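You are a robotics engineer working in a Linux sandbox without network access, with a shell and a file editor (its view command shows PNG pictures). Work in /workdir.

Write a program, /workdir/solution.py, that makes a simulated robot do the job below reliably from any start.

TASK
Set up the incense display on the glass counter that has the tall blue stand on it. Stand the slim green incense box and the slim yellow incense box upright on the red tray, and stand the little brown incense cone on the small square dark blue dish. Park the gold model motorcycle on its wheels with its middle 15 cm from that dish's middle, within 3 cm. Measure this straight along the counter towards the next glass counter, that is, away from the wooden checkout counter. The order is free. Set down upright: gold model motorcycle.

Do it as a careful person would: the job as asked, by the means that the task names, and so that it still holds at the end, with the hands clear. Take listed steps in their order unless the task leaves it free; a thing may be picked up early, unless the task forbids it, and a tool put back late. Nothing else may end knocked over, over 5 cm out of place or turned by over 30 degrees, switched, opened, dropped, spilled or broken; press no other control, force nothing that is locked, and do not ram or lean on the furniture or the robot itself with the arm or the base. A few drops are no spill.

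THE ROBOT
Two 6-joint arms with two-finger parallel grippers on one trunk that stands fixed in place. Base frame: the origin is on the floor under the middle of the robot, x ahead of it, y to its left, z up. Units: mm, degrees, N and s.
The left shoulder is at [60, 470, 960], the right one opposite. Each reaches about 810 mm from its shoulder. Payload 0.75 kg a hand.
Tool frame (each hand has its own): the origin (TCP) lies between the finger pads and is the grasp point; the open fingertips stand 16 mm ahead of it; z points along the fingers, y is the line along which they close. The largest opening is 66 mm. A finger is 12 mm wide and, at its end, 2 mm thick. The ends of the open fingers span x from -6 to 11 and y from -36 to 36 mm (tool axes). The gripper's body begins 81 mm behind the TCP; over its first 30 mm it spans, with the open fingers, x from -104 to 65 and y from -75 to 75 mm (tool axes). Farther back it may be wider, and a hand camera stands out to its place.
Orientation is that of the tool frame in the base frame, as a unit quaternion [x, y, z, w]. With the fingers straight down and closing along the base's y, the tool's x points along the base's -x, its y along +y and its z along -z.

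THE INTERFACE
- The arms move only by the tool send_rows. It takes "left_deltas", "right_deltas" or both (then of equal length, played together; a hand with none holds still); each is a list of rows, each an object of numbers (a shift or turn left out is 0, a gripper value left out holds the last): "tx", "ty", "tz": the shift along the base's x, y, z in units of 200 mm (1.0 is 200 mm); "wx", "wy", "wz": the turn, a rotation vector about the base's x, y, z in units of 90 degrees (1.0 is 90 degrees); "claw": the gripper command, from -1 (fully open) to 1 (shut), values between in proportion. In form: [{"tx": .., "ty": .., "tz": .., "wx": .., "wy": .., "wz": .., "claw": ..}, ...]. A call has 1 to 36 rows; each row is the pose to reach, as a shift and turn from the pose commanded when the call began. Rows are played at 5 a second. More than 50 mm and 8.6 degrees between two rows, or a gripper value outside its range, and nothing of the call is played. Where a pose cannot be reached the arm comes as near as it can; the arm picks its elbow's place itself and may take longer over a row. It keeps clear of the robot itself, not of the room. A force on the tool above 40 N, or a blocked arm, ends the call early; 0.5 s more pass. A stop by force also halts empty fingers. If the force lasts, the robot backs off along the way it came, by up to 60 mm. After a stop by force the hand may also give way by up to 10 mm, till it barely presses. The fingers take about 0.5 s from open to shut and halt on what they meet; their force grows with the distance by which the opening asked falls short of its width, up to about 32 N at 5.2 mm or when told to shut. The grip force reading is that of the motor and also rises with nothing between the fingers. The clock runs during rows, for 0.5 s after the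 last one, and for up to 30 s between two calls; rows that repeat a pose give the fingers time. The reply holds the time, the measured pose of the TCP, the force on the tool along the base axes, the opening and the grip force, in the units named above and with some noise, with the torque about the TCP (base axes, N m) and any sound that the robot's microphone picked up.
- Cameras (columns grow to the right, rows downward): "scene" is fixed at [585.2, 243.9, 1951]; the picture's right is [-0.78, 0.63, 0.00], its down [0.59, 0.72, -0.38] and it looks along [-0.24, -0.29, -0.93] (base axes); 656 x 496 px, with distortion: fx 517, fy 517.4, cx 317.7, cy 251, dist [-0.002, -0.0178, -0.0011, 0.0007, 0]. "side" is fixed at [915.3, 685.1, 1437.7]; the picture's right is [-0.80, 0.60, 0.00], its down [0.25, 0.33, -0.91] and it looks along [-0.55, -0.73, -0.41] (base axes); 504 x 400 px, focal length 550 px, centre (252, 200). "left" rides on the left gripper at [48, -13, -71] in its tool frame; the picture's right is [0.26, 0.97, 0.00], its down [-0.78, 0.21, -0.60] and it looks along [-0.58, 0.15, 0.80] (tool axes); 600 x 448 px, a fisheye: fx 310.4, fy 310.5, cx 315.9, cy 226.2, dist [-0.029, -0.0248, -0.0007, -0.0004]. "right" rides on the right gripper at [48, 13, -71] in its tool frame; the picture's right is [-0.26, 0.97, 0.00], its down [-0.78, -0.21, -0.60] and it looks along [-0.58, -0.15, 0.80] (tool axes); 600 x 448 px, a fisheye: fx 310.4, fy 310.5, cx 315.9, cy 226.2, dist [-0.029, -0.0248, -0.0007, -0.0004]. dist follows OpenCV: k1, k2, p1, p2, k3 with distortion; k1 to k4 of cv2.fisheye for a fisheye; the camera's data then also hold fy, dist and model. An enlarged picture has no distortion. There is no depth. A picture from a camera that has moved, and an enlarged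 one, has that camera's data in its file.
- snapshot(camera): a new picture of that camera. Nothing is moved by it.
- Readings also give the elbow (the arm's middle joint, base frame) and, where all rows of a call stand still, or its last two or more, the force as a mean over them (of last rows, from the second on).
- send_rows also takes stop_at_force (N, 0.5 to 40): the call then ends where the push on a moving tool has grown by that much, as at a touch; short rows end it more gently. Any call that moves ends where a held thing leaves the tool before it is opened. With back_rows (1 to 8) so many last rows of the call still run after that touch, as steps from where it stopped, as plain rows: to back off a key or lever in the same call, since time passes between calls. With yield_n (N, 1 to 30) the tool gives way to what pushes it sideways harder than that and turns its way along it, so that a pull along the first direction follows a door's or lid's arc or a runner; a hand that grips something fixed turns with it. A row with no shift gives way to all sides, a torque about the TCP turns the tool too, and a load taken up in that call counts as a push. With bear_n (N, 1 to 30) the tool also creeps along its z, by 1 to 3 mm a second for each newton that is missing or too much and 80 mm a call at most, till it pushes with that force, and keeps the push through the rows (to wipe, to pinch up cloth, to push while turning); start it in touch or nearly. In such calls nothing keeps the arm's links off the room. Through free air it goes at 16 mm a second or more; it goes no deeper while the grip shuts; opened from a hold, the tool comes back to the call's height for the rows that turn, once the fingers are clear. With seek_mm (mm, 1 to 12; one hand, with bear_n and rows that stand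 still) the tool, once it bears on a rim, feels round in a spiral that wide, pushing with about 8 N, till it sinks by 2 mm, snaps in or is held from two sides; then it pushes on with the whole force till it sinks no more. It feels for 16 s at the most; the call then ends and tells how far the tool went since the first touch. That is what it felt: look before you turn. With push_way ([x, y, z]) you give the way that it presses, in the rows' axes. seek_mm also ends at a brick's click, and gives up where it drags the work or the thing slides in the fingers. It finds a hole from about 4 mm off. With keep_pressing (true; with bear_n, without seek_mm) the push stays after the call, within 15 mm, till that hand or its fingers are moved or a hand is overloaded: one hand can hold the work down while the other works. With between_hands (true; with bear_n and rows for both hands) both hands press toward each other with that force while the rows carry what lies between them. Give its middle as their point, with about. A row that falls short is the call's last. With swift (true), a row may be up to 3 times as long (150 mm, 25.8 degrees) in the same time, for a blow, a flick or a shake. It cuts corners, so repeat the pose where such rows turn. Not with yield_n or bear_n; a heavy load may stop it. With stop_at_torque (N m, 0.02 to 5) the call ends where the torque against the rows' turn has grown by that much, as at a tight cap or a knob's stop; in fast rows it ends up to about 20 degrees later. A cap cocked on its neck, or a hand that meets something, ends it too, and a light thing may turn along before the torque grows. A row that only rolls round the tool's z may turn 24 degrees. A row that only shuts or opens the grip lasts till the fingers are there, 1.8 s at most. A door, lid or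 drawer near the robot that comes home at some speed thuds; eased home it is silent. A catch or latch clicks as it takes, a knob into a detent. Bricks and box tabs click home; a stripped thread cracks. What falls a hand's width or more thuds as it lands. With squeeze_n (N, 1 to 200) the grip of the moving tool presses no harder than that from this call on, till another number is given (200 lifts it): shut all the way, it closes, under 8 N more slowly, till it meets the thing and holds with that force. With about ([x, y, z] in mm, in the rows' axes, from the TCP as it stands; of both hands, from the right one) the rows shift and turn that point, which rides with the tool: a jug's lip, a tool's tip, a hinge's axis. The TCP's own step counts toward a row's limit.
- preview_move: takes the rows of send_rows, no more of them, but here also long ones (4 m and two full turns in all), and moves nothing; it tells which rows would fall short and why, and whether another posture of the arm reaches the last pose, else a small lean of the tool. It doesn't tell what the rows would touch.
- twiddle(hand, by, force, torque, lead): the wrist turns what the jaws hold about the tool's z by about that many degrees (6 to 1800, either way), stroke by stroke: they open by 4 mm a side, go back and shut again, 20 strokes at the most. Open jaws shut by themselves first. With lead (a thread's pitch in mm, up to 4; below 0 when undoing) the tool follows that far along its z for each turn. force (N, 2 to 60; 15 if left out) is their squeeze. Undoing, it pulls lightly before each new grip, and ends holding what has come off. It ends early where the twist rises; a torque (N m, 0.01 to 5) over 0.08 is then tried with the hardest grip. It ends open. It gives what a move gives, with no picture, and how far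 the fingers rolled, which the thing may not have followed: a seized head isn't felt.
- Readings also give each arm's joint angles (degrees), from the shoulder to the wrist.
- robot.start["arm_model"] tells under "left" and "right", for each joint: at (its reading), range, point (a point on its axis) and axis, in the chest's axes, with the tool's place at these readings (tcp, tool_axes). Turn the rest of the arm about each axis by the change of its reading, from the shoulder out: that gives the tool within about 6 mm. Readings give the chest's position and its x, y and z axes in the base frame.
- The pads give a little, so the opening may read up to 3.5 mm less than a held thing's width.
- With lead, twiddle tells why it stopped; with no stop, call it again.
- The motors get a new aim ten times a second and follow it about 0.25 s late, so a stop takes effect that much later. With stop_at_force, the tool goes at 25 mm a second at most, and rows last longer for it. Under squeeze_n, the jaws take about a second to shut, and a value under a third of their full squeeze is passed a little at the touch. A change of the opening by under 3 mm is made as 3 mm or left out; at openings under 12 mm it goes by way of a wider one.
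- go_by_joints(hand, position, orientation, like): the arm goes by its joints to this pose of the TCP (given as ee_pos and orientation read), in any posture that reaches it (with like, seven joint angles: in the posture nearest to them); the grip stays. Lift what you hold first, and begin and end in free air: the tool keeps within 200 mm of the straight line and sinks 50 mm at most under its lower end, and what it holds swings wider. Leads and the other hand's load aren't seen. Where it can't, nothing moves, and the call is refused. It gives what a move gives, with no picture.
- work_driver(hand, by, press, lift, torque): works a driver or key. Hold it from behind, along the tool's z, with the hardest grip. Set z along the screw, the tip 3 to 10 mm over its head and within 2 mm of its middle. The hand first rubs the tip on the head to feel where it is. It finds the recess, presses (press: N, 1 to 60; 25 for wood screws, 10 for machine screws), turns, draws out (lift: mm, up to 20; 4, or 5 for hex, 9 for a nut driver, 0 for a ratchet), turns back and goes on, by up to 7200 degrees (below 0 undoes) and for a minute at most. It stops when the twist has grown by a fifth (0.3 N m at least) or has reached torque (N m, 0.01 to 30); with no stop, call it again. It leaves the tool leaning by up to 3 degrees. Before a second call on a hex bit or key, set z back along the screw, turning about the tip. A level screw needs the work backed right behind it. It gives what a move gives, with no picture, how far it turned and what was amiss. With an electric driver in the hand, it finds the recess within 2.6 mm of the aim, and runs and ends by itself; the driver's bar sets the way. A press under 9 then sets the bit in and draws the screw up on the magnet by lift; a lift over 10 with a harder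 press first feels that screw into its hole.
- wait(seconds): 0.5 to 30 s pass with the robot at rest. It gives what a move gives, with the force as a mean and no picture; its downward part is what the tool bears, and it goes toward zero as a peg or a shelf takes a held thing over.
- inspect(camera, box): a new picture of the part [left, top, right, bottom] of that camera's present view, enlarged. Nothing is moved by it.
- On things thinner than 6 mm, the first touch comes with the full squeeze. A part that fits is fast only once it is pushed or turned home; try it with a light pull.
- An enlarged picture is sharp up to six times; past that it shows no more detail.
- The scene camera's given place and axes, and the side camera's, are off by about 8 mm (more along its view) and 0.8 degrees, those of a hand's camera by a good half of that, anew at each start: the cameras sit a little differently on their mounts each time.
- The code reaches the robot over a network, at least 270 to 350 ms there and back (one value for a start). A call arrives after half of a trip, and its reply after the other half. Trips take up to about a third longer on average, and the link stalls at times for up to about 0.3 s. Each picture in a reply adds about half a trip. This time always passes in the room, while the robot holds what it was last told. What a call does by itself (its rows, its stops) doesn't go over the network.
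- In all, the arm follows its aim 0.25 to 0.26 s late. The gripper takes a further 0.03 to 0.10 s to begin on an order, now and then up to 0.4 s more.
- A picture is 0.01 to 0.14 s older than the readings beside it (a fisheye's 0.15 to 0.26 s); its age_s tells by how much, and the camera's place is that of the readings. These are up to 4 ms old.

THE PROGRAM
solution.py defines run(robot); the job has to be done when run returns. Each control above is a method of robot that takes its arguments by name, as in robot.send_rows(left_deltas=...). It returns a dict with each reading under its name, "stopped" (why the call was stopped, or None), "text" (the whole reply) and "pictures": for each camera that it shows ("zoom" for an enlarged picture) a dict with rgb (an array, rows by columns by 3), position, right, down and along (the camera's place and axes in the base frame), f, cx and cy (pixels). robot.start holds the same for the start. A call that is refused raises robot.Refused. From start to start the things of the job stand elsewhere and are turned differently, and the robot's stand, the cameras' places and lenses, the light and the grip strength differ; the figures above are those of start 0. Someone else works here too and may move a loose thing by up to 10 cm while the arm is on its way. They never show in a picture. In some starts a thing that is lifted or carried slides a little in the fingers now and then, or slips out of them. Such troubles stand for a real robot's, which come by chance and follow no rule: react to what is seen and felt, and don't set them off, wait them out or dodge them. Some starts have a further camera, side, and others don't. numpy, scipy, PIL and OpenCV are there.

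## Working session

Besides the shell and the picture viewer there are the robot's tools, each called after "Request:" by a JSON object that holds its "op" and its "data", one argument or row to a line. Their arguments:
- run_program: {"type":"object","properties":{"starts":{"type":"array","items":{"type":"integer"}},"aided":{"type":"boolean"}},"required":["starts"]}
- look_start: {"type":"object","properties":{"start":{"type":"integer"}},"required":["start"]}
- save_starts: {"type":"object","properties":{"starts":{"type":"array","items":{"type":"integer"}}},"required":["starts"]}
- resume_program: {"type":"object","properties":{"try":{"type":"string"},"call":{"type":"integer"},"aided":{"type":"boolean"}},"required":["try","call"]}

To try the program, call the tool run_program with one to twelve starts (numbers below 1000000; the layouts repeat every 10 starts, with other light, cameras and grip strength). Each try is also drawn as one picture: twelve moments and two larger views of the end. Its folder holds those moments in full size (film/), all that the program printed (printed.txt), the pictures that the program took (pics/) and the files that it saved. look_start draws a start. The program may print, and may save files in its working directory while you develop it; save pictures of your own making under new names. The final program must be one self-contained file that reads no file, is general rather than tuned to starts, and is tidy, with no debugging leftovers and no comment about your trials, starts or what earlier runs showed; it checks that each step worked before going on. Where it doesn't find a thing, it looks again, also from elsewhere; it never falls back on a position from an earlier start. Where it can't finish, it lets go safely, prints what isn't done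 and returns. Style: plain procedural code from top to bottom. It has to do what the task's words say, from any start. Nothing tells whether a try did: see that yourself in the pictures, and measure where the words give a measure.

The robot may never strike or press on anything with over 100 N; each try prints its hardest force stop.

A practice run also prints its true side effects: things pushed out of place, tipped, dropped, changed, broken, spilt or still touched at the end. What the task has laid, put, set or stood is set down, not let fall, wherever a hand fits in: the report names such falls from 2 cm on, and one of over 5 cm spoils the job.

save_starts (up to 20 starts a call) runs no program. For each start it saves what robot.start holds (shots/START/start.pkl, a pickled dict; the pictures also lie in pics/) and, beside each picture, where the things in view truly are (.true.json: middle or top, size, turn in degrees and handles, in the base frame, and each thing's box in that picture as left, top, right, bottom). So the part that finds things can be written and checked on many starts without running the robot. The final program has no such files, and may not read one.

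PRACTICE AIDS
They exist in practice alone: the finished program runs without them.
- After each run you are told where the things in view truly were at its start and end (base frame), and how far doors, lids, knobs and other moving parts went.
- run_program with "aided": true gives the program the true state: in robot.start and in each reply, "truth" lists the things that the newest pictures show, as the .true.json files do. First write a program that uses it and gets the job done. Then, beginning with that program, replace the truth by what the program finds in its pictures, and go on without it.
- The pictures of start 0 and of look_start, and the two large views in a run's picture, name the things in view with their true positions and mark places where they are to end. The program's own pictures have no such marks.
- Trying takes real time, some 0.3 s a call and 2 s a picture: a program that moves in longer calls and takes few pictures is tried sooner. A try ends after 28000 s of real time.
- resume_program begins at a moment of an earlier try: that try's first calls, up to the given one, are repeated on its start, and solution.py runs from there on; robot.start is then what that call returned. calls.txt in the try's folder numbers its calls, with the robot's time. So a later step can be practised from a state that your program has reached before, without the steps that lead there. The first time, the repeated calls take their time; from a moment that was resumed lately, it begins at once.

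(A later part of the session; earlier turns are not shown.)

```bash
cd /workdir && cat src/p4*.py
```

```text
# ---------------------------------------------------------------- looking

def level_view(world, view):
    """Correct a camera's orientation from straight lines, which mostly run along the room's axes."""
    grey = cv2.cvtColor(np.clip(view["image"] * 255, 0, 255).astype(np.uint8), cv2.COLOR_RGB2GRAY)
    lines = cv2.createLineSegmentDetector().detect(grey)[0]
    if lines is None:
        return
    lines = lines.reshape(-1, 2, 2).astype(float)
    length = np.linalg.norm(lines[:, 1] - lines[:, 0], axis=1)
    useful = (length > 12) & (sample(hidden(world, view), lines).min(1) < 0.5)
    if useful.sum() < 20:
        return
    ends, length = rays(view, lines[useful]), length[useful]
    planes = unit(np.cross(ends[:, 0], ends[:, 1]))
    camera = camera_pose(world, view)
    turned = camera[:3, :3]
    for scale in np.repeat([4, 2.5, 1.5, 1, 0.7], 3) * DEG:
        normals = planes @ turned.T
        axis = abs(normals).argmin(1)
        miss = normals[np.arange(len(axis)), axis]
        weight = np.minimum(length, 80) / (1 + (miss / scale / np.maximum(1, 25 / length)) ** 2) ** 2
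        weight *= np.sort(abs(normals), 1)[:, 1] > 3 * scale
        slope = np.cross(normals, np.eye(3)[axis])
        firmness = slope.T * weight @ slope + 2 * np.eye(3)
        turned = Rotation.from_rotvec(-np.linalg.solve(firmness, slope.T * weight @ miss)).as_matrix() @ turned
    seen, noise = np.eye(4), np.diag(spread(1e4, 0.25) ** 2)
    seen[:3, :3] = turned.T
    noise[3:, 3:] += turned.T @ np.linalg.inv(firmness) @ turned * (5 * DEG) ** 2
    learn(world, view, lambda error: frame(camera[:3, 3]), (seen, 0), noise, gate=16)


def in_camera(eye, deviation):
    """The covariance, in a camera's axes, of deviations along the room's axes."""
    turn = np.kron(np.eye(2), eye[:3, :3])
    return turn * deviation ** 2 @ turn.T


def slide(view, name, parts, guess, freedom, covered, reach):
    """Move a guess to where its outline fits the picture best: the score and the new guess."""
    score, shift = best_shift(view, name, parts, guess, covered, reach)
    centre = carry(guess, np.vstack(parts).mean(0)[None])[0]
    ray = rays(view, project(view, centre) + shift)
    pull = np.linalg.solve(freedom[:3, :3], ray)
    return score, nudge(guess, np.r_[ray * (pull @ centre) / (pull @ ray) - centre, 0, 0, 0])


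def accept(world, view, locate, fit, gate=40):
    noise = fit["noise"] + np.diag(spread(0.5, 0.3) ** 2)
    return learn(world, view, locate, (fit["pose"], fit["wish"]), noise, gate)


def sight_fingers(world, views):
    """Correct the place of a hand's camera from the open fingertips, which stay dark in every view."""
    image = np.mean([view["image"] for view in views], axis=0)
    view = dict(views[-1], image=image, mask={"fingers": -5 * image.max(2)})
    hand, covered = view["camera"], hidden(world, view, "fingers")
    parts, guess = finger_parts(FINGER_TIP, world["opening"][hand]), invert(world["mount"][hand])
    freedom, ray = np.diag(PRIOR[hand + " mount"] ** 2), unit(carry(guess, FINGER_TIP)[0])
    guesses = [slide(view, "fingers", parts, nudge(guess, np.r_[depth * ray, 0, 0, 0]), freedom, covered, 45)
               for depth in range(-15, 16, 3)]
    fits = [fit_outline(view, "fingers", parts, guess, freedom, covered)
            for _, guess in sorted(guesses, key=lambda pair: -pair[0])[:3]]
    fit = max(fits, key=merit)
    accept(world, view, lambda error: true_tool(world, hand, view["joints"], error), fit)
    return fit


def support(world, point):
    """The height of what lies under a point of the counter."""
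    for name in ("tray", "dish"):
        if name in world["pose"] and margin_inside(world, name, point) > 0:
            return GLASS + FLOOR
    return GLASS


def margin_inside(world, name, points):
    """How far points lie inside the rim of the tray or the dish, seen from above."""
    local = carry(invert(pose_of(world, name)), np.atleast_2d(points))
    return (bounds(name)[1][:2] - 4 - abs(local[..., :2])).min(-1).squeeze()


def settle(world, name, pose):
    """The nearest pose in which a thing rests on what is under it."""
    ups = np.array([rest[2, :3] for rest in RESTS[name]])
    up = pose[:3, :3] @ ups[(ups @ pose[2, :3]).argmax()]
    centre = middle(name, pose)
    pose = nudge(pose, np.r_[0, 0, 0, unit(np.cross(up, [0, 0, 1])) * np.arccos(min(up[2], 1))])
    pose[:3, 3] += centre - middle(name, pose)
    pose[2, 3] += (support(world, centre) if name in LOOSE else GLASS) - lowest(name, pose)
    return pose


def confirm(world, view, name, fit, gate=40):
    """Take a fit as the sight of a thing at its known place, if it can be that."""
    expected = invert(camera_pose(world, view)) @ pose_of(world, name)
    fit = dict(fit, pose=nearest_twin(name, fit["pose"], expected))
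    return accept(world, view, lambda error: pose_of(world, name, error), fit, gate)


def follow(world, view, name, turn=0.0):
    """Fit a thing's outline where it is expected, and tell how much of that place has its colour."""
    guess, slope = expectation(world, view, lambda error: pose_of(world, name, error) @ spin(2, turn))
    covered = hidden(world, view, name)
    if (sample(covered, outline(view, SHAPE[name], guess)[1][None]) < 0.5).mean() < 0.3:
        return None
    freedom = slope @ world["covariance"] @ slope.T + np.diag(spread(0.7, 0.4) ** 2)
    blur = np.sqrt(np.trace(freedom[:3, :3]) / 2)
    reach = 2.5 * blur * view["focal"][0] / np.linalg.norm(middle(name, guess))
    guess = slide(view, name, SHAPE[name], guess, freedom, covered, reach)[1]
    fit = fit_outline(view, name, SHAPE[name], guess, freedom, covered, np.clip(1.5 * blur / DETAIL[name], 0.4, 1))
    place = np.zeros_like(covered)
    paint(view, place, SHAPE[name], fit["pose"], 0)
    place *= 1 - covered
    return dict(fit, colour=(place * view["mask"][name]).sum() / (place.sum() + 1))


def track(world, view, name):
    """Look for a known thing at its place: "seen", "unclear", "missing" or "hidden"."""
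    fit = follow(world, view, name)
    if fit is None or fit["visible"] < 0.3:
        return "hidden"
    if name == "motorcycle" and fit["match"] < 0.8:     # from some sides its front and back look alike
        turned = follow(world, view, name, np.pi)
        if turned and merit(turned) > max(merit(fit) + 0.08, 0.6):
            set_pose(world, name, pose_of(world, name) @ spin(2, np.pi), SET_DOWN)
            fit = turned
    if fit["match"] > 0.55 and confirm(world, view, name, fit):
        return "seen"
    return "missing" if fit["visible"] > 0.7 and fit["colour"] < 0.4 else "unclear"


def find_stand(world, views):
    """Find the blue stand, of which a view mostly shows only a part, by the room that its colour fills."""
    spots = frame(block(np.arange(420, 760, 15), np.arange(-900, 0, 15), [GLASS]))
    corners = SHAPE["stand"][0]
    inside = np.random.default_rng(0).dirichlet(np.full(len(corners), 0.2), 300) @ corners
    score = np.zeros(len(spots))
    for view in views:
        points = carry(invert(camera_pose(world, view)) @ spots, inside)
        pixels = project(view, points)
        visible = 1 - sample(hidden(world, view, "stand"), pixels)
        score += ((1.5 * sample(view["mask"]["stand"], pixels) - 1) * visible / np.linalg.norm(points, axis=2)).mean(1)
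    if score.max() > 0:
        set_pose(world, "stand", spots[score.argmax()], spread((25, 25, 0.3), (0.15, 0.15, 1)))


def search_area(world, name, points):
    """Which points of the counter a thing can be at."""
    beside_stand = points[..., 1] > (pose_of(world, "stand")[1, 3] - 100 if "stand" in world["pose"] else -np.inf)
    if name not in world["last seen"]:
        return beside_stand
    return beside_stand & (np.linalg.norm(points[..., :2] - world["last seen"][name][:2], axis=-1) < 260)


def candidates(world, view, name):
    """Fits of a thing wherever its colour shows on the counter."""
    eye, covered = invert(camera_pose(world, view)), hidden(world, view, name)
    radius = np.ptp(bounds(name), axis=0)[0] * (0.9 if name in BOXES + ("dish",) else 0.5)
    grid = np.moveaxis(np.mgrid[240:860:radius / 8, -900:580:radius / 8], 0, -1)
    freedom = in_camera(eye, spread((30, 30, 4), (0.7, 0.7, 15)))
    guesses = []
    for rest in RESTS[name]:
        points = np.dstack([grid, np.full(grid.shape[:2], middle(name, settle(world, name, rest))[2])])
        pixels = project(view, carry(eye, points))
        colour = sample(view["mask"][name], pixels) * (1 - sample(covered, pixels))
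        blob = cv2.GaussianBlur(colour, (0, 0), 3) - cv2.GaussianBlur(colour, (0, 0), 9)
        peaks = (blob == cv2.dilate(blob, np.ones((9, 9)))) & (blob > 0.06) & search_area(world, name, points)
        footprint = np.hypot(*np.ptp(carry(rest, np.vstack(SHAPE[name])), axis=0)[:2]) / 2
        yaws = np.arange(0, 2 * np.pi / (SYMMETRY[name] if rest[2, 2] > 0.9 else 1), 2 * DETAIL[name] / footprint)
        for point in points[peaks][np.argsort(-blob[peaks])[:5]]:
            reach = 0.6 * radius * view["focal"][0] / np.linalg.norm(carry(eye, point[None]))
            poses = spin(2, yaws) @ rest
            poses[:, :3, 3] += point - middle(name, poses)
            tried = [slide(view, name, SHAPE[name], eye @ settle(world, name, pose), freedom, covered, reach)
                     for pose in poses]
            guesses += sorted(tried, key=lambda guess: -guess[0])[:4 if name == "motorcycle" else 2]
    guesses = sorted(guesses, key=lambda guess: -guess[0])[:5]
    return [fit_outline(view, name, SHAPE[name], guess, freedom, covered) for score, guess in guesses if score > 0.25]


def merit(fit):
    return fit["match"] * min(1, 0.1 + 1.2 * fit["visible"])


def search(world, view, name):
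    """Find a thing anywhere in a view; what a fixed camera shows is checked in an enlarged picture."""
    fits = [(fit, view) for fit in sorted(candidates(world, view, name), key=merit, reverse=True)]
    if view["camera"] not in HANDS and name != "tray":
        places = [middle(name, camera_pose(world, view) @ fit["pose"]) for fit, _ in fits if merit(fit) > 0.3]
        fits = []
        for i, place in enumerate(places):
            if all(np.linalg.norm(place - earlier) > 25 for earlier in places[:i]):
                close = take(world, view["camera"], place, 0.6 * np.ptp(bounds(name), axis=0).max() + 45)
                fits += [(fit, close) for fit in candidates(world, close, name)]
                if any(merit(fit) > 0.85 for fit, _ in fits):
                    break
    fit, view = max(fits, key=lambda pair: merit(pair[0]), default=(None, None))
    if fit is None or merit(fit) < SURE[name]:
        return False
    pose = settle(world, name, camera_pose(world, view) @ fit["pose"])
    if name in world["pose"]:
        if confirm(world, view, name, fit):
            return True
        pose = nearest_twin(name, pose, pose_of(world, name))
    set_pose(world, name, pose, FOUND)
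    confirm(world, view, name, fit, np.inf)
    return True


def study(world, view, last=None):
    """Calibrate from a view and look for each standing thing in it, the one that matters most last."""
    level_view(world, view)
    names = [name for name in THINGS if name in world["pose"] and not world["holder"][name]]
    return {name: track(world, view, name) for name in sorted(names, key=lambda name: name == last)}


def forget(world, name):
    world["last seen"][name] = middle(name, pose_of(world, name))
    del world["pose"][name], world["holder"][name]


def has_moved(name, before, after, limit):
    travel = np.linalg.norm(corners_of(name, after) - corners_of(name, before), axis=1).max()
    return travel > limit or np.linalg.norm(step_between(before, after)[3:]) > 20 * DEG


def find_again(world, view, name, state):
    """Search for a thing that didn't show clearly at its place; tells whether it has left that place."""
    before = pose_of(world, name)
    world["last seen"][name] = middle(name, before)
    if search(world, view, name):
        return has_moved(name, before, pose_of(world, name), 15)
    if state == "missing":
        forget(world, name)
    return state == "missing"


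def survey(world, view):
    """Bring what is known up to date from one view; gives the things that have left their places."""
    states = study(world, view)
    moved = set()
    for name in WANTED:
        if name not in world["pose"]:
            search(world, view, name)
        elif view["camera"] == "scene" and states.get(name) in ("unclear", "missing"):
            if find_again(world, view, name, states[name]):
                moved.add(name)
    return moved


def seat_in_hand(world, view, name):
    """The pose of a held thing, which may have slid down between the pads or swung round them."""
    hand, pose = world["holder"][name], pose_of(world, name)
    if name == "cone":      # it tapers, so the fingers tell
        return raised(pose, (world["opening"][hand] - world["width held"]) / CONE_TAPER)
    tool, eye = true_tool(world, hand), invert(camera_pose(world, view))
    pads = tool @ frame((PAD_MIDDLE, 0, GRASP[name].depth))
    covered = hidden(world, view, name)
    freedom = in_camera(eye @ tool, IN_HAND) + np.diag(spread(0.7, 0.4) ** 2)
    reach = 6 * view["focal"][0] / np.linalg.norm((eye @ pads)[:3, 3])
    guesses = [eye @ pads @ spin(1, swing * DEG) @ invert(pads) @ raised(pose, -drop)
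               for drop in range(-6, 49, 6) for swing in range(-32, 33, 8)]
    tried = [slide(view, name, SHAPE[name], guess, freedom, covered, reach) for guess in guesses]
    guesses = [eye @ pose] + [guess for _, guess in sorted(tried, key=lambda pair: -pair[0])[:3]]
    kept, *others = (fit_outline(view, name, SHAPE[name], guess, freedom, covered, 0.6) for guess in guesses)
    best = max(others, key=lambda fit: fit["match"])
    if best["match"] < kept["match"] + 0.15:
        best = kept
    return invert(eye) @ best["pose"] if best["match"] > 0.65 else pose
```

```bash
cd /workdir && cat src/p5*.py src/p6*.py
```

```text
# ---------------------------------------------------------------- planning

Grasp = namedtuple("Grasp", "height depth opening squeeze tilt widths lift")
GRASP = {   # things are held low and carried low, so that one that slips comes to stand between the fingers
    "green box": Grasp(height=82, depth=8, opening=66, squeeze=8, tilt=30, widths=(33, 45), lift=40),
    "yellow box": Grasp(height=82, depth=8, opening=66, squeeze=8, tilt=30, widths=(33, 45), lift=40),
    "cone": Grasp(height=7, depth=15, opening=40, squeeze=6, tilt=15, widths=(5, 22), lift=24),
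    "motorcycle": Grasp(height=52, depth=8, opening=66, squeeze=25, tilt=12, widths=(20, 48), lift=24),
}
BLOCKS = {name: [bounds(name)] for name in THINGS}
BLOCKS["motorcycle"] = [((-107, -19, 0), (0, 19, 68)), ((0, -19, 0), (109, 19, 78)), ((-30, -14, 0), (55, 14, 107))]
PAD_MIDDLE = 5.5        # along the tool's x
CONE_TAPER = 0.46       # loss of width for each mm of height
STAND_OFF = 120.0       # the hand comes and goes along its fingers over this distance
HOPELESS = 200.0        # the cost from which on a move isn't made
YAWS = np.arange(0, 360, 15) * DEG


def solid_block(low, high, pose=np.eye(4)):
    """A block as the pose of its middle and its half size."""
    return pose @ frame(np.add(low, high) / 2), np.subtract(high, low) / 2


def obstacles(world, names):
    return [solid_block(low, high, pose_of(world, name))
            for name in names if name in world["pose"] and not world["holder"][name] for low, high in BLOCKS[name]]


def furniture(world):
    """The counter, and the goods that may stand on it on either side of the things of the job."""
    standing = [name for name in world["pose"] if not world["holder"][name]]
    world["left end"] = max([world["left end"]] + [pose_of(world, name)[1, 3] + 80 for name in standing])
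    left = max(world["left end"], parking_spot(world)[1] + 60) if "dish" in standing else world["left end"]
    blocks = [solid_block((200, -2000, 0), (1000, 2000, GLASS)), solid_block((200, left, 0), (1000, 2000, GLASS + 72))]
    if "stand" in standing:
        blocks.append(solid_block((300, -2000, 0), (1000, pose_of(world, "stand")[1, 3] - 100, GLASS + 400)))
    return blocks


def clearance(centres, radii, blocks):
    """The smallest gap between some spheres and some blocks."""
    gap = np.full(centres.shape[:-2], 100.0)
    for pose, half in blocks:
        beyond = abs((centres - pose[:3, 3]) @ pose[:3, :3]) - half
        distance = np.sqrt((np.maximum(beyond, 0) ** 2).sum(-1)) + np.minimum(beyond.max(-1), 0)
        gap = np.minimum(gap, (distance - radii).min(-1))
    return gap


def thing_spheres(name, pose):
    """Spheres that fill a thing."""
    grids = [block(*(np.linspace(a + 8, b - 8, int((b - a) / 30) + 2) for a, b in zip(low, high)))
             for low, high in BLOCKS[name]]
    return carry(pose, np.vstack(grids)), 8.0


def crowding(gap, wanted=25.0):
    return (np.maximum(wanted - gap, 0) / 7) ** 2 + HOPELESS * (gap < 0) + 10 * np.maximum(-gap, 0)


def strain(q):
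    """The cost of a posture near or beyond the joints' limits."""
    margin = np.minimum(q - JOINT_RANGE[0], JOINT_RANGE[1] - q).min(-1) / DEG
    return (np.maximum(15 - margin, 0) / 5) ** 2 + HOPELESS * (margin < 0) + 0.5 * q[..., 3] ** 2


def backed(pose, distance):
    return pose @ frame(np.multiply.outer(distance, [0, 0, -1.0]))


def raised(pose, height):
    return frame(np.multiply.outer(height, [0, 0, 1.0])) @ pose


def visit_cost(world, hand, name, tools, things, stand_off):
    """What it costs to hold a thing with each tool pose, to lift it, and to come or go empty.

    Also gives the spheres that the hand then sweeps.
    """
    stops = [backed(tools, share * stand_off) for share in (0, 0.4, 1)] + [raised(tools, GRASP[name].lift)]
    stops = np.stack(stops, 1)
    q = joints_for(world, hand, stops, 1)
    cost = strain(q).max(1)
    fit = cost < HOPELESS
    centres, radii = arm_spheres(hand, true_links(world, hand, q[fit])[0], stops[fit], GRASP[name].opening)
    fingers = 2 * len(FINGER_SPHERES)
    tips = np.isin(np.arange(len(radii)), (0, 1, len(FINGER_SPHERES), len(FINGER_SPHERES) + 1))
    counter, *goods = furniture(world)
    others = goods + obstacles(world, [other for other in ("stand",) + LOOSE if other != name])
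    ground = [counter] + obstacles(world, ("tray", "dish"))
    own = carry(invert(things[fit]), centres[:, 0, fingers:])
    cost[fit] += crowding(clearance(centres, radii, others).min(1))
    cost[fit] += crowding(clearance(centres[..., ~tips, :], radii[~tips], ground).min(1), 15)
    cost[fit] += crowding(clearance(own, radii[fingers:], [solid_block(*ends) for ends in BLOCKS[name]]), 15)
    cost[fit] += crowding(clearance(*thing_spheres(name, things[fit]), others), 35)
    swept = np.full((len(tools), 4 * len(radii), 3), 1e4)
    swept[fit] = centres.reshape(len(centres), 4 * len(radii), 3)
    return cost, (swept, np.tile(radii, 4))


def grasps(name, pose):
    """Poses of the tool, in the thing's frame, that take it as it stands; and how awkward each is."""
    grasp, faces = GRASP[name], max(SYMMETRY[name], 2)
    headings = np.arctan2(pose[1, 0], pose[0, 0]) + np.arange(faces) * 2 * np.pi / faces
    heading, tilt = np.array(list(itertools.product(headings, np.arange(0, 66, 6) * DEG))).T
    point = carry(pose, np.array([[0, 0, grasp.height]]))
    tools = tool_pose(point, heading, tilt) @ frame((-PAD_MIDDLE, 0, -grasp.depth))
    return invert(pose) @ tools, ((tilt / DEG - grasp.tilt) / 20) ** 2


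def base_of(name):
    return "tray" if name in BOXES else "dish"


def parking_spot(world):
    return pose_of(world, "dish")[:2, 3] + PARKING


def turned_poses(spots, height, costs):
    """Upright poses at each spot with every yaw, and the cost of each."""
    spots = np.c_[spots[:, :2], np.full(len(spots), height)]
    return (frame(spots)[:, None] @ spin(2, YAWS)).reshape(-1, 4, 4), np.repeat(costs, len(YAWS))


def goals(world, name):
    """Poses in which a thing would stand where it belongs, and how undesirable each is."""
    if base_of(name) not in world["pose"]:
        return np.zeros((0, 4, 4)), np.zeros(0)
    if name in BOXES:
        spots = carry(pose_of(world, "tray"), block(np.linspace(-86, 86, 9), np.linspace(-41, 41, 5), [0]))
        return turned_poses(spots, GLASS + FLOOR, (np.maximum(55 - margin_inside(world, "tray", spots), 0) / 12) ** 2)
    if name == "cone":
        return turned_poses(pose_of(world, "dish")[None, :2, 3], GLASS + FLOOR, [0.0])
    poses, costs = turned_poses(parking_spot(world)[None], GLASS, [0.0])
    costs += 20 * np.sin(YAWS) ** 2 + 1 - np.cos(YAWS) * pose_of(world, name)[0, 0]     # across the counter
    return poses, costs + crowding(clearance(*thing_spheres(name, poses), obstacles(world, ("tray", "dish"))))


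def spare_places(world, name):
    """Poses on the bare counter, out of the way and near both hands, and how undesirable each is."""
    spots = block(np.arange(390, 620, 30), np.arange(-300, 301, 30), [GLASS])
    poses, costs = turned_poses(spots, GLASS, np.linalg.norm(spots[:, :2] - [400, 0], axis=1) / 30)
    costs += np.linalg.norm(poses[:, :2, 3] - middle(name, pose_of(world, name))[:2], axis=1) / 60
    blocks = obstacles(world, [other for other in THINGS if other != name]) + furniture(world)[1:]
    if "dish" in world["pose"] and name != "motorcycle":
        blocks.append(solid_block(*bounds("motorcycle"), frame([*parking_spot(world), GLASS])))
    costs += crowding(clearance(*thing_spheres(name, poses), blocks), 70) / 4
    costs += crowding(clearance(*thing_spheres(name, poses), blocks), 0)
    best = costs.argsort()[:700]
    return poses[best], costs[best]


def best_placing(world, hand, name, holds, hold_costs, poses, pose_costs):
    """The cheapest pair of a hold and a goal, as (cost, hold, goal); a first box leaves room for the second."""
    i, j = np.indices((len(holds), len(poses))).reshape(2, -1)
    tools = poses[j] @ holds[i]
    near = strain(inverse(hand, tools)) < HOPELESS
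    if not near.any():
        return np.inf, None, None
    i, j, tools = i[near], j[near], tools[near]
    cost, (swept, radii) = visit_cost(world, hand, name, tools, poses[j], 0.7 * STAND_OFF)
    cost += pose_costs[j]
    total = cost + hold_costs[i]
    if name in BOXES and not any(in_place(world, other) for other in BOXES if other != name):
        spots, spot = np.unique(poses[j, :3, 3], axis=0, return_inverse=True)
        good = np.concatenate([np.flatnonzero(spot == k)[cost[spot == k].argsort()[:4]] for k in range(len(spots))])
        for k, place in enumerate(spots):
            first = solid_block((-25, -25, 0), (25, 25, 140), frame(place))
            apart = np.linalg.norm(poses[j[good], :3, 3] - place, axis=1)
            gap = np.minimum(clearance(swept[good], radii, [first]), apart - 60)
            total[spot == k] += min((cost[good] + crowding(gap)).min(), 40)
    best = total.argmin()
    return total[best], holds[i[best]], poses[j[best]]


def plan_transfer(world, name, places):
    """The cheapest way to bring a thing to one of some places, as (cost, hand, hold)."""
    pose = pose_of(world, name)
    holds, awkward = grasps(name, pose)
    plans = [(np.inf, None, None)]
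    for hand in HANDS:
        cost = awkward + visit_cost(world, hand, name, pose @ holds, np.broadcast_to(pose, holds.shape), STAND_OFF)[0]
        usable = cost < min(HOPELESS, cost.min() + 30)
        if usable.any():
            total, hold, _ = best_placing(world, hand, name, holds[usable], cost[usable], *places(world, name))
            plans.append((total, hand, hold))
    return min(plans, key=lambda plan: plan[0])


def sweep(hand, start, end, bends, count):
    """Tool poses that swing round the shoulder from start to end, bent aside at three knots."""
    share = np.linspace(0, 1, count)
    x, y, z = (np.array([start[:3, 3], end[:3, 3]]) - SHOULDER[hand]).T
    bearings = np.arctan2(y, x)
    bearing, radius, height = (np.interp(share, [0, 1], ends) for ends in (bearings, np.hypot(x, y), z))
    first, last = spin(2, -bearings) @ np.array([start, end])
    poses = spin(2, bearing) @ frame(turn=np.outer(share, step_between(first, last)[3:])) @ first
    poses[:, :3, 3] = SHOULDER[hand] + np.c_[radius * np.cos(bearing), radius * np.sin(bearing), height]
    knots = np.array([np.interp(share, [0, 0.2, 0.5, 0.8, 1], row) for row in np.eye(5)[1:4]]).T
    return frame(knots @ bends) @ poses


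def route_costs(world, hand, poses):
    """How bad each of several ways is; what is already too close at its ends isn't held against it."""
    held, blocks = held_by(world, hand), furniture(world) + obstacles(world, THINGS)
    q = joints_for(world, hand, poses, 1)
    gap = clearance(*arm_spheres(hand, true_links(world, hand, q)[0], poses, world["opening"][hand]), blocks)
    cost = crowding(gap - np.minimum(gap[:, :1], gap[:, -1:]).clip(max=1) + 1, 35) + strain(q)
    if held:
        seat = invert(true_tool(world, hand)) @ pose_of(world, held)
        gap = clearance(*thing_spheres(held, poses @ seat), blocks[1:])
        cost += crowding(gap - gap[:, :1].clip(max=1) + 1, 20)
    length = np.linalg.norm(np.diff(poses[..., :3, 3], axis=1), axis=2).sum(1)
    return cost.max(1) + cost.mean(1) + length / 100


def route(world, hand, end):
    """Tool poses that lead to end clear of everything, or None; what is held keeps its height."""
    start, random, best = true_tool(world, hand), np.random.default_rng(0), np.zeros((3, 3))
    freedom = np.array([1, 1, 0 if held_by(world, hand) else 1])
    for size in (90, 60, 40, 20, 10):
        bends = best + size * freedom * (random.normal(size=(60, 1, 3)) + 0.6 * random.normal(size=(60, 3, 3)))
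        bends[0] = best
        cost = route_costs(world, hand, sweep(hand, start, end, bends, 21))
        best = bends[cost.argmin()]
    return sweep(hand, start, end, best, 101) if cost.min() < HOPELESS else None


def held_by(world, hand):
    return next((name for name, holder in world["holder"].items() if holder == hand), None)


def in_place(world, name):
    """Whether a thing stands upright where the job wants it."""
    if name not in world["pose"] or base_of(name) not in world["pose"] or world["holder"][name]:
        return False
    pose = pose_of(world, name)
    if pose[2, 2] < 0.98:
        return False
    if name == "motorcycle":
        return np.linalg.norm(pose[:2, 3] - parking_spot(world)) < 17
    foot = SHAPE[name][0][SHAPE[name][0][:, 2] == 0]
    return margin_inside(world, base_of(name), carry(pose, foot)).min() > 2


# ---------------------------------------------------------------- moving

class Setback(Exception):
    """A step didn't work as planned."""


def trailing(q, slack):
    """How far the command has to lead the joints: gravity, and friction on the side of the slack."""
    upper, fore, tool = levers(q)
    load = (upper + fore + 0.4 * tool) / 500
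    lead = 0.85 * slack * [0.12, 0.2, 0.48, 0.07, 0.21, 0.15]
    lead[:, 1] += load * (0.85 * slack[:, 1] - 1.4)
    return lead * DEG


def send(world, hand, rows, **options):
    reply = world["robot"].send_rows(**{hand + "_deltas": rows}, **options)
    note_readings(world, reply)
    if reply["stopped"]:
        world["slack"][hand] = np.zeros(6)
        raise Setback(reply["stopped"])


def drive(world, hand, path, pace):
    """Take the arm along a path of joint readings at pace mm a row, easing in and out."""
    path = np.vstack([world["joints"][hand], path])
    poses = forward(frame(SHOULDER[hand]), path)[1]
    steps = step_between(poses[:-1], poses[1:])
    way = np.r_[0, np.cumsum(np.maximum(np.linalg.norm(steps[:, :3], axis=1), 250 * np.linalg.norm(steps[:, 3:], axis=1)))]
    count = int(np.ceil(way[-1] / pace + 1e-6))
    speed = np.minimum(np.minimum(np.arange(count + 2), np.arange(count + 2)[::-1]) + 1, 3.0) if count > 2 else np.ones(count)
    stations = np.cumsum(speed) / speed.sum() * way[-1]
    targets = np.stack([np.interp(stations, way, column) for column in path.T], 1)
    for first in range(0, len(targets), 34):
        q = np.vstack([targets[first - 1] if first else path[0], targets[first:first + 34]])
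        slack = [world["slack"][hand]]
        for step in np.diff(q, axis=0):
            slack.append(np.clip(slack[-1] + np.clip(step / (0.1 * DEG), -1.2, 1.2), -1, 1))
        aims = forward(frame(SHOULDER[hand]), q + trailing(q, np.array(slack)))[1]
        rows = step_between(aims[0], aims[1:]) / np.repeat([200, np.pi / 2], 3)
        world["slack"][hand] = slack[-1]
        send(world, hand, [dict(zip(("tx", "ty", "tz", "wx", "wy", "wz"), map(float, row))) for row in (*rows, rows[-1])])


def go_straight(world, hand, pose, pace=10):
    start = true_tool(world, hand)
    line = nudge(start, np.outer(np.linspace(0.05, 1, 20), step_between(start, pose)))
    drive(world, hand, joints_for(world, hand, line), pace)


def miss(world, hand, pose):
    return step_between(true_tool(world, hand), pose)[:3]


def go_exactly(world, hand, pose, tolerance):
    """Go straight to a pose and correct what the soft joints leave."""
    for _ in range(5):
        go_straight(world, hand, pose, 8)
        if np.linalg.norm(miss(world, hand, pose)) < tolerance:
            return


def clear_way(world, hand, pose):
    poses = route(world, hand, pose)
    if poses is None:
        raise Setback("there is no clear way for the %s hand" % hand)
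    return poses


def go_round(world, hand, pose):
    drive(world, hand, joints_for(world, hand, clear_way(world, hand, pose)[1:]), 24)


def set_opening(world, hand, opening, squeeze=200):
    if opening == 0 or abs(opening - world["opening"][hand]) > 1.5:
        send(world, hand, [{"claw": 1 - opening / 33}] * 2, squeeze_n=squeeze)


def resting_pose(hand):
    side = np.sign(SHOULDER[hand][1])
    return tool_pose(SHOULDER[hand] + [115, -40 * side, 200], -20 * DEG * side, 0)


def lookout_poses(hand):
    """Poses from which the hand's camera sees the counter."""
    side = np.sign(SHOULDER[hand][1])
    return [tool_pose([230, 190 * side, 1190], 5 * DEG * side, 18 * DEG),
            tool_pose([330, 100 * side, 1180], -25 * DEG * side, 25 * DEG)]


def swing_to(world, hand, pose):
    """Move by the joints, in the free space on the robot's side of the counter."""
    drive(world, hand, np.linspace(world["joints"][hand], inverse(hand, pose), 30)[1:], 24)
```

```bash
cd /workdir && cat src/p7*.py; cat dev/debug_tail.py; cat build.sh; cat dev/ed.py
```

```text
# ---------------------------------------------------------------- the job

STAGE = 40.0        # how far a thing is carried between two looks at it
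HOVER = 9.0         # the height of the last look before it is set down


def all_found(world):
    return all(name in world["pose"] for name in WANTED)


def first_look(world):
    """Find the things and calibrate the cameras."""
    views = {hand: [make_view(world, hand, world["robot"].start["pictures"][hand])] for hand in HANDS}
    for hand in HANDS:
        level_view(world, views[hand][0])
        swing_to(world, hand, resting_pose(hand))
        views[hand].append(take(world, hand))
    fixed = [take(world, camera) for camera in ("scene", "side") if camera in world["gains"]]
    find_stand(world, fixed + views["right"])
    for view in fixed:
        survey(world, view)
    for hand in HANDS[::-1]:
        swing_to(world, hand, lookout_poses(hand)[0])
        views[hand].append(take(world, hand))
        sight_fingers(world, views[hand])
        survey(world, views[hand][-1])
        swing_to(world, hand, resting_pose(hand))
        survey(world, take(world, hand))


def look_around(world):
    """With both arms at rest, find every thing: from above, from the side, then with the hands' cameras."""
    survey(world, take(world, "scene"))
    if "side" in world["gains"] and not all_found(world):
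        survey(world, take(world, "side"))
    for hand in HANDS:
        for pose in lookout_poses(hand):
            if not all_found(world):
                go_round(world, hand, pose)
                survey(world, take(world, hand))
        withdraw(world, hand)


def check_target(world, hand, name, limit):
    """Look at a thing that the hand is about to take, and at the things around it."""
    view, before = take(world, hand), pose_of(world, name)
    state = study(world, view, name)[name]
    if state in ("unclear", "missing"):
        find_again(world, view, name, state)
    if name not in world["pose"] or has_moved(name, before, pose_of(world, name), limit):
        raise Setback("the %s isn't where it was" % name)
    moved = survey(world, take(world, "scene"))
    if moved:
        raise Setback("moved: " + ", ".join(sorted(moved)))


def pick_up(world, hand, name, hold):
    """Approach a thing in steps, looking before each, and shut the fingers on it."""
    grasp = GRASP[name]
    go_round(world, hand, backed(pose_of(world, name) @ hold, STAND_OFF))
    set_opening(world, hand, grasp.opening)
    for distance, then in ((STAND_OFF, 50), (50, 10), (10, 0)):
        check_target(world, hand, name, 12 + distance / 6)
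        go_exactly(world, hand, backed(pose_of(world, name) @ hold, then), 2.5 + then / 15)
    pose, tool = pose_of(world, name), true_tool(world, hand)
    off_centre = tool[:3, 1] @ (carry(pose, np.array([[0, 0, grasp.height]]))[0] - tool[:3, 3])
    set_pose(world, name, frame(-off_centre * tool[:3, 1]) @ pose, np.zeros(6), hand)
    set_opening(world, hand, 0, grasp.squeeze)
    world["width held"] = world["opening"][hand]
    if not grips(world, hand, name):
        raise Setback("the fingers didn't get hold of the %s" % name)


def grips(world, hand, name):
    least, most = GRASP[name].widths
    return least < world["opening"][hand] < most


def let_go(world, hand):
    """Open the fingers wide enough to leave what is between them."""
    set_opening(world, hand, float(np.clip(2 * world["opening"][hand], 24, 66)))


def nothing_changed(world, hand, name):
    """Look at the held thing and at the counter; tells whether both are as they were."""
    if not grips(world, hand, name):
        raise Setback("the %s has slipped out of the fingers" % name)
    view, base = take(world, hand), base_of(name)
    seat = seat_in_hand(world, view, name)
    step = step_between(pose_of(world, name), seat)
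    slid = abs(step[2]) > 4.5 or np.linalg.norm(step[3:]) > 9 * DEG or np.linalg.norm(step[:2]) > 10
    if slid:
        print("The %s has slid in the fingers." % name)
        set_pose(world, name, seat, np.zeros(6), hand)
        world["width held"] = world["opening"][hand]
    states = study(world, view)
    moved = survey(world, take(world, "scene"))
    if not moved and states.get(base) == "missing":
        moved = find_again(world, view, base, "unclear")
    return not slid and not moved


def tool_for(world, hand, name, goal):
    """The pose of the tool that brings the held thing to the goal."""
    return goal @ invert(pose_of(world, name)) @ true_tool(world, hand)


def aloft(name, pose):
    """A pose brought to the height at which the thing is carried."""
    return raised(pose, GLASS + GRASP[name].lift - lowest(name, pose))


def carry_over(world, hand, name, goal):
    """Carry the held thing above the goal in stages; gives up where something has changed."""
    poses = clear_way(world, hand, tool_for(world, hand, name, aloft(name, goal)))
    corners = corners_of(name, poses @ invert(poses[0]) @ pose_of(world, name))
    way = np.cumsum(np.linalg.norm(np.diff(corners, axis=0), axis=2).max(1))
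    stages = np.ceil(way / way[-1] * np.ceil(way[-1] / STAGE))
    for stage in np.unique(stages):
        drive(world, hand, joints_for(world, hand, poses[1:][stages == stage]), 12)
        if not nothing_changed(world, hand, name):
            return False
    return True


def put_down(world, hand, name, places):
    """Lift the held thing, carry it to the best of some places and set it down; after any change, plan anew."""
    for _ in range(8):
        go_exactly(world, hand, tool_for(world, hand, name, aloft(name, pose_of(world, name))), 5)
        if not nothing_changed(world, hand, name):
            continue
        hold = tool_for(world, hand, name, np.eye(4))
        cost, _, goal = best_placing(world, hand, name, hold[None], np.zeros(1), *places(world, name))
        if cost > HOPELESS:
            break
        if not carry_over(world, hand, name, goal):
            continue
        poses = places(world, name)[0]      # by now they are known better
        goal = poses[np.linalg.norm(poses - goal, axis=(1, 2)).argmin()]
        go_exactly(world, hand, raised(tool_for(world, hand, name, goal), HOVER), 3)
        if nothing_changed(world, hand, name):
            return lower(world, hand, name, goal)
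    raise Setback("the %s can't be brought to its place like this" % name)


def lower(world, hand, name, goal):
    """Set the held thing down on the spot under it, and let go."""
    tool = tool_for(world, hand, name, goal)
    go_straight(world, hand, raised(tool, -2), 3)
    if miss(world, hand, tool)[2] < -3:
        go_straight(world, hand, tool, 3)
    pose = settle(world, name, pose_of(world, name))
    let_go(world, hand)
    set_pose(world, name, pose, SET_DOWN)
    doubt(world, base_of(name), spread((1.5, 1.5, 0), (0, 0, 1)))
    go_straight(world, hand, raised(true_tool(world, hand), 10), 5)


def free_hand(world, hand):
    """Set down what the hand still holds, on a spare place or else where it is."""
    name = held_by(world, hand)
    if name and grips(world, hand, name):
        try:
            put_down(world, hand, name, spare_places)
        except Setback as setback:
            print("Setting it down here:", setback)
    if name and world["holder"][name]:
        if grips(world, hand, name):
            lower(world, hand, name, settle(world, name, pose_of(world, name)))
        else:
            let_go(world, hand)
            forget(world, name)


def withdraw(world, hand):
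    """Bring a hand back to rest, empty and open."""
    free_hand(world, hand)
    tool = true_tool(world, hand)
    if tool[2, 3] < GLASS + 160:
        go_straight(world, hand, backed(tool, 0.7 * STAND_OFF))
    set_opening(world, hand, 66)
    if np.linalg.norm(miss(world, hand, resting_pose(hand))) > 40:
        if not all_found(world):
            survey(world, take(world, "scene"))
        go_round(world, hand, resting_pose(hand))


def next_transfer(world):
    """The next move as (hand, hold, thing, places): straight to a goal if possible, else to a spare place."""
    left = [name for name in LOOSE if name in world["pose"] and base_of(name) in world["pose"] and not in_place(world, name)]
    for places in (goals, spare_places):
        plans = []
        for name in left:
            cost, hand, hold = plan_transfer(world, name, places)
            if cost < HOPELESS:
                plans.append((cost + 6 * max(LOOSE.index(name) - 1, 0) + 15 * world["tries"].count(name), hand, hold, name))
        if plans:
            return (*min(plans, key=lambda plan: plan[0])[1:], places)
    return None


def run(robot):
    world = new_world(robot)
    world["tries"] = []
    first_look(world)
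    for attempts_left in range(16, -1, -1):
        try:
            for hand in HANDS:
                withdraw(world, hand)
            look_around(world)
            transfer = next_transfer(world) if attempts_left > 1 else None
            if transfer is None:
                break
            hand, hold, name, places = transfer
            world["tries"].append(name)
            pick_up(world, hand, name, hold)
            put_down(world, hand, name, places)
        except (Setback, robot.Refused) as setback:
            print("Trying again:", setback)
    undone = [name for name in LOOSE if not in_place(world, name)]
    print("Not in place: " + ", ".join(undone) if undone else "The display is set up.")


# ================================================================ DEBUG
import pickle as _pickle, time as _time, traceback as _tb
np.set_printoptions(precision=1, suppress=True, linewidth=200)
_D = {"n": 0, "truth": {}, "t": 0, "calls": [], "pic": 0, "log": None, "save": True}
_KEY = {"incense cone": "cone", "incense dish": "dish", "rolling tray": "tray", "gold motorcycle ornament": "motorcycle", "blue counter display": "stand"}


def _log(*a):
    print("%4d %6.1f" % (_D["n"], _D["t"]), *a, file=_D["log"], flush=True)


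def _pack(reply):
    reply = dict(reply)
    if reply.get("pictures"):
        reply["pictures"] = {c: dict(p, rgb=cv2.imencode(".png", p["rgb"])[1]) for c, p in reply["pictures"].items()}
    return reply


def _note_truth(reply):
    t = reply.get("truth")
    if isinstance(t, dict):
        t = t.get("things", [x for v in t.values() for x in (v.get("things", []) if isinstance(v, dict) else v if isinstance(v, list) else [])])
    if t and reply.get("pictures"):
        _D["truth"] = [x for x in t if "centre" in x]


class _Rec:
    def __init__(self, robot):
        self.robot, self.start, self.Refused = robot, robot.start, robot.Refused
        _note_truth(robot.start)
        _D["calls"].append(("start", {}, _pack(robot.start)))

    def __getattr__(self, key):
        def call(**kw):
            _D["n"] += 1
            reply = getattr(self.robot, key)(**kw)
            _D["t"] = reply.get("time_s", _D["t"])
            _note_truth(reply)
            if _D["save"]:
                _D["calls"].append((key, kw, _pack(reply)))
            if reply.get("stopped"):
                _log("   STOPPED", reply["stopped"])
            text = reply.get("text", "")
            for line in text.split("\n"):
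                if any(w in line.lower() for w in ("sound", "thud", "heard", "short", "click")):
                    _log("   TEXT", line[:200])
            return reply
        return call


def _err(world, name):
    if name not in world["pose"] or not _D["truth"]:
        return ""
    pose = pose_of(world, name)
    height = {"cone": 16, "dish": 4.5, "tray": 9, "motorcycle": 45, "stand": 175}.get(name, 70)
    c = carry(pose, np.array([[0, 0, height]]))[0]
    ts = [t for t in _D["truth"] if _KEY.get(t["name"]) == name or t["name"] == "incense box" and name in BOXES]
    if not ts:
        return ""
    t = min(ts, key=lambda t: np.linalg.norm(c - t["centre"]))
    period = 360 / SYMMETRY[name]
    yaw = (np.degrees(np.arctan2(pose[1, 0], pose[0, 0])) - t["yaw"] - (180 if name == "motorcycle" else 0) + period / 2) % period - period / 2
    return "e%s y%.0f t%.0f/%s" % (c - t["centre"], 0 if name == "cone" else yaw, np.degrees(np.arccos(min(1, pose[2, 2]))), t.get("tilt"))


def _draw(world, view, tag):
    im = (np.clip(view["image"][..., ::-1], 0, 1) ** .75 * 255).astype(np.uint8)
    eye = invert(camera_pose(world, view))
    items = [(SHAPE[n], eye @ pose_of(world, n), (255, 0, 255)) for n in world["pose"]]
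    if view["camera"] in HANDS:
        h = view["camera"]
        items.append((finger_parts(FINGER_TIP, world["opening"][h]), eye @ true_tool(world, h, view["joints"]), (0, 255, 255)))
    for parts, pose, col in items:
        if carry(pose, np.vstack(parts))[:, 2].min() > 0:
            for a in outline(view, parts, pose, 60)[1]:
                cv2.circle(im, (int(a[0] * 16), int(a[1] * 16)), 12, col, -1, cv2.LINE_AA, 4)
    cv2.putText(im, "%d %s" % (_D["n"], tag), (5, 18), 0, .6, (0, 0, 255), 2)
    cv2.imwrite("o%03d_%s.jpg" % (_D["n"], view["camera"]), im, [cv2.IMWRITE_JPEG_QUALITY, 88])


def _wrap(name, before=None, after=None):
    if name not in globals():
        return
    f = globals()[name]

    def g(*a, **k):
        if before:
            before(*a, **k)
        r = f(*a, **k)
        if after:
            after(r, *a, **k)
        return r
    globals()[name] = g


_FITS = {}
_wrap("follow", after=lambda r, world, view, name, *a, **k: _log("      twin m%.2f" % r["match"]) if a and r and r["match"] > _FITS[name]["match"] else None if a else _FITS.__setitem__(name, r))


def _after_study(states, world, view, last=None):
    _log("  study", view["camera"])
    for n, s in states.items():
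        f = _FITS.get(n)
        if s != "hidden":
            _log("      %-11s %-7s" % (n, s), "m%.2f v%.2f c%.2f" % (f["match"], f["visible"], f["colour"]) if f else "", _err(world, n), "HELD" if world["holder"].get(n) else "")
    _FITS.clear()
    _draw(world, view, last or "")


def _before_study(world, view, last=None):
    import copy
    _D.setdefault("studies", []).append(dict(n=_D["n"], camera=view["camera"], last=last, truth=_D["truth"],
                                             world=copy.deepcopy({k: v for k, v in world.items() if k != "robot"})))


_wrap("study", before=_before_study, after=_after_study)
_wrap("search", after=lambda r, world, view, name, *a, **k: _log("  search", view["camera"], name, r, pose_of(world, name)[:3, 3] if name in world["pose"] else "", _err(world, name)))
_wrap("sight_fingers", after=lambda r, world, views: _log("  FINGERS", views[0]["camera"], "%.2f" % r["match"], world["error"][SLOT[views[0]["camera"] + " mount"]][:3]))
_wrap("go_exactly", after=lambda r, world, hand, pose, *a, **k: _log("  exactly", hand, pose[:3, 3], "miss", step_between(true_tool(world, hand), pose) / np.repeat([1, DEG], 3)))
_wrap("go_straight", after=lambda r, world, hand, pose, *a, **k: _log("    straight", hand, "miss", step_between(true_tool(world, hand), pose) / np.repeat([1, DEG], 3)))
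_wrap("go_round", after=lambda r, world, hand, pose, *a, **k: _log("  round", hand, pose[:3, 3], "miss", step_between(true_tool(world, hand), pose) / np.repeat([1, DEG], 3), "w%.1f" % world["opening"][hand]))
_wrap("set_opening", after=lambda r, world, hand, *a, **k: _log("  opening", hand, a, world["opening"][hand]))
_wrap("next_transfer", after=lambda r, world, *a, **k: _log("PLAN", *((r[0], r[2], "hold %s" % r[1][:3, 2].round(2), r[3].__name__) if r else ())))
_wrap("plan_transfer", after=lambda r, world, name, places: _log("    cost", name, places.__name__, "%.1f" % r[0], r[1]))
_wrap("find_stand", after=lambda r, world, views: _log("  STAND", pose_of(world, "stand")[:2, 3] if "stand" in world["pose"] else None))
_wrap("seat_in_hand", after=lambda r, world, view, name: _log("  seat", name, step_between(pose_of(world, name), r) / np.repeat([1, DEG], 3), "w%.1f" % world["opening"][view["camera"]], "low %.0f" % (lowest(name, r) - GLASS), _err(world, name)))
_print = print


def print(*a, **k):
    _print(*a, **k)
    if "file" not in k:
        _log("PRINT", *a)


for _n in ("pick_up", "put_down", "look_around", "lower"):
    _wrap(_n, before=lambda world, *a, _n=_n, **k: (_log(_n.upper(), *[x for x in a if isinstance(x, (str, bool))]), _D.__setitem__("world", world)))
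_run = run


def run(robot):
    _D["log"] = open("log.txt", "w")
    t0 = _time.process_time()
    try:
        _run(_Rec(robot))
    except Exception:
        _tb.print_exc()
        _log(_tb.format_exc())
        print(_tb.format_exc()[-600:])
    finally:
        if _D["save"]:
            _pickle.dump(_D["calls"], open("calls.pkl", "wb"))
        _pickle.dump(_D.get("studies"), open("studies.pkl", "wb"))
        print("calls %d, robot time %.0f, cpu %.0f" % (_D["n"], _D["t"], _time.process_time() - t0))
#!/bin/bash
# build.sh [clean] : assemble solution.py
cd /workdir
cat src/p[0-9]*.py > solution.py
if [ "$1" != clean ]; then cat dev/debug_tail.py >> solution.py; fi
python3 -c "exec(compile(open('solution.py').read(),'s','exec'),{})" && wc -l solution.py
def sub(path, old, new, count=1):
    path = '/workdir/' + path
    s = open(path).read()
    assert old in s, (path, old[:60])
    open(path, 'w').write(s.replace(old, new, count))
def between(path, a, b, new):
    path = '/workdir/' + path
    s = open(path).read()
    i = s.index(a); j = s.index(b, i) if b else len(s)
    open(path, 'w').write(s[:i] + new + s[j:])
P1,P2,P3,P4,P5,P6,P7=['src/'+f for f in ('p1_geometry.py','p2_filter.py','p3_vision.py','p4_looking.py','p5_planning.py','p6_moving.py','p7_job.py')]
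DBG='dev/debug_tail.py'
```

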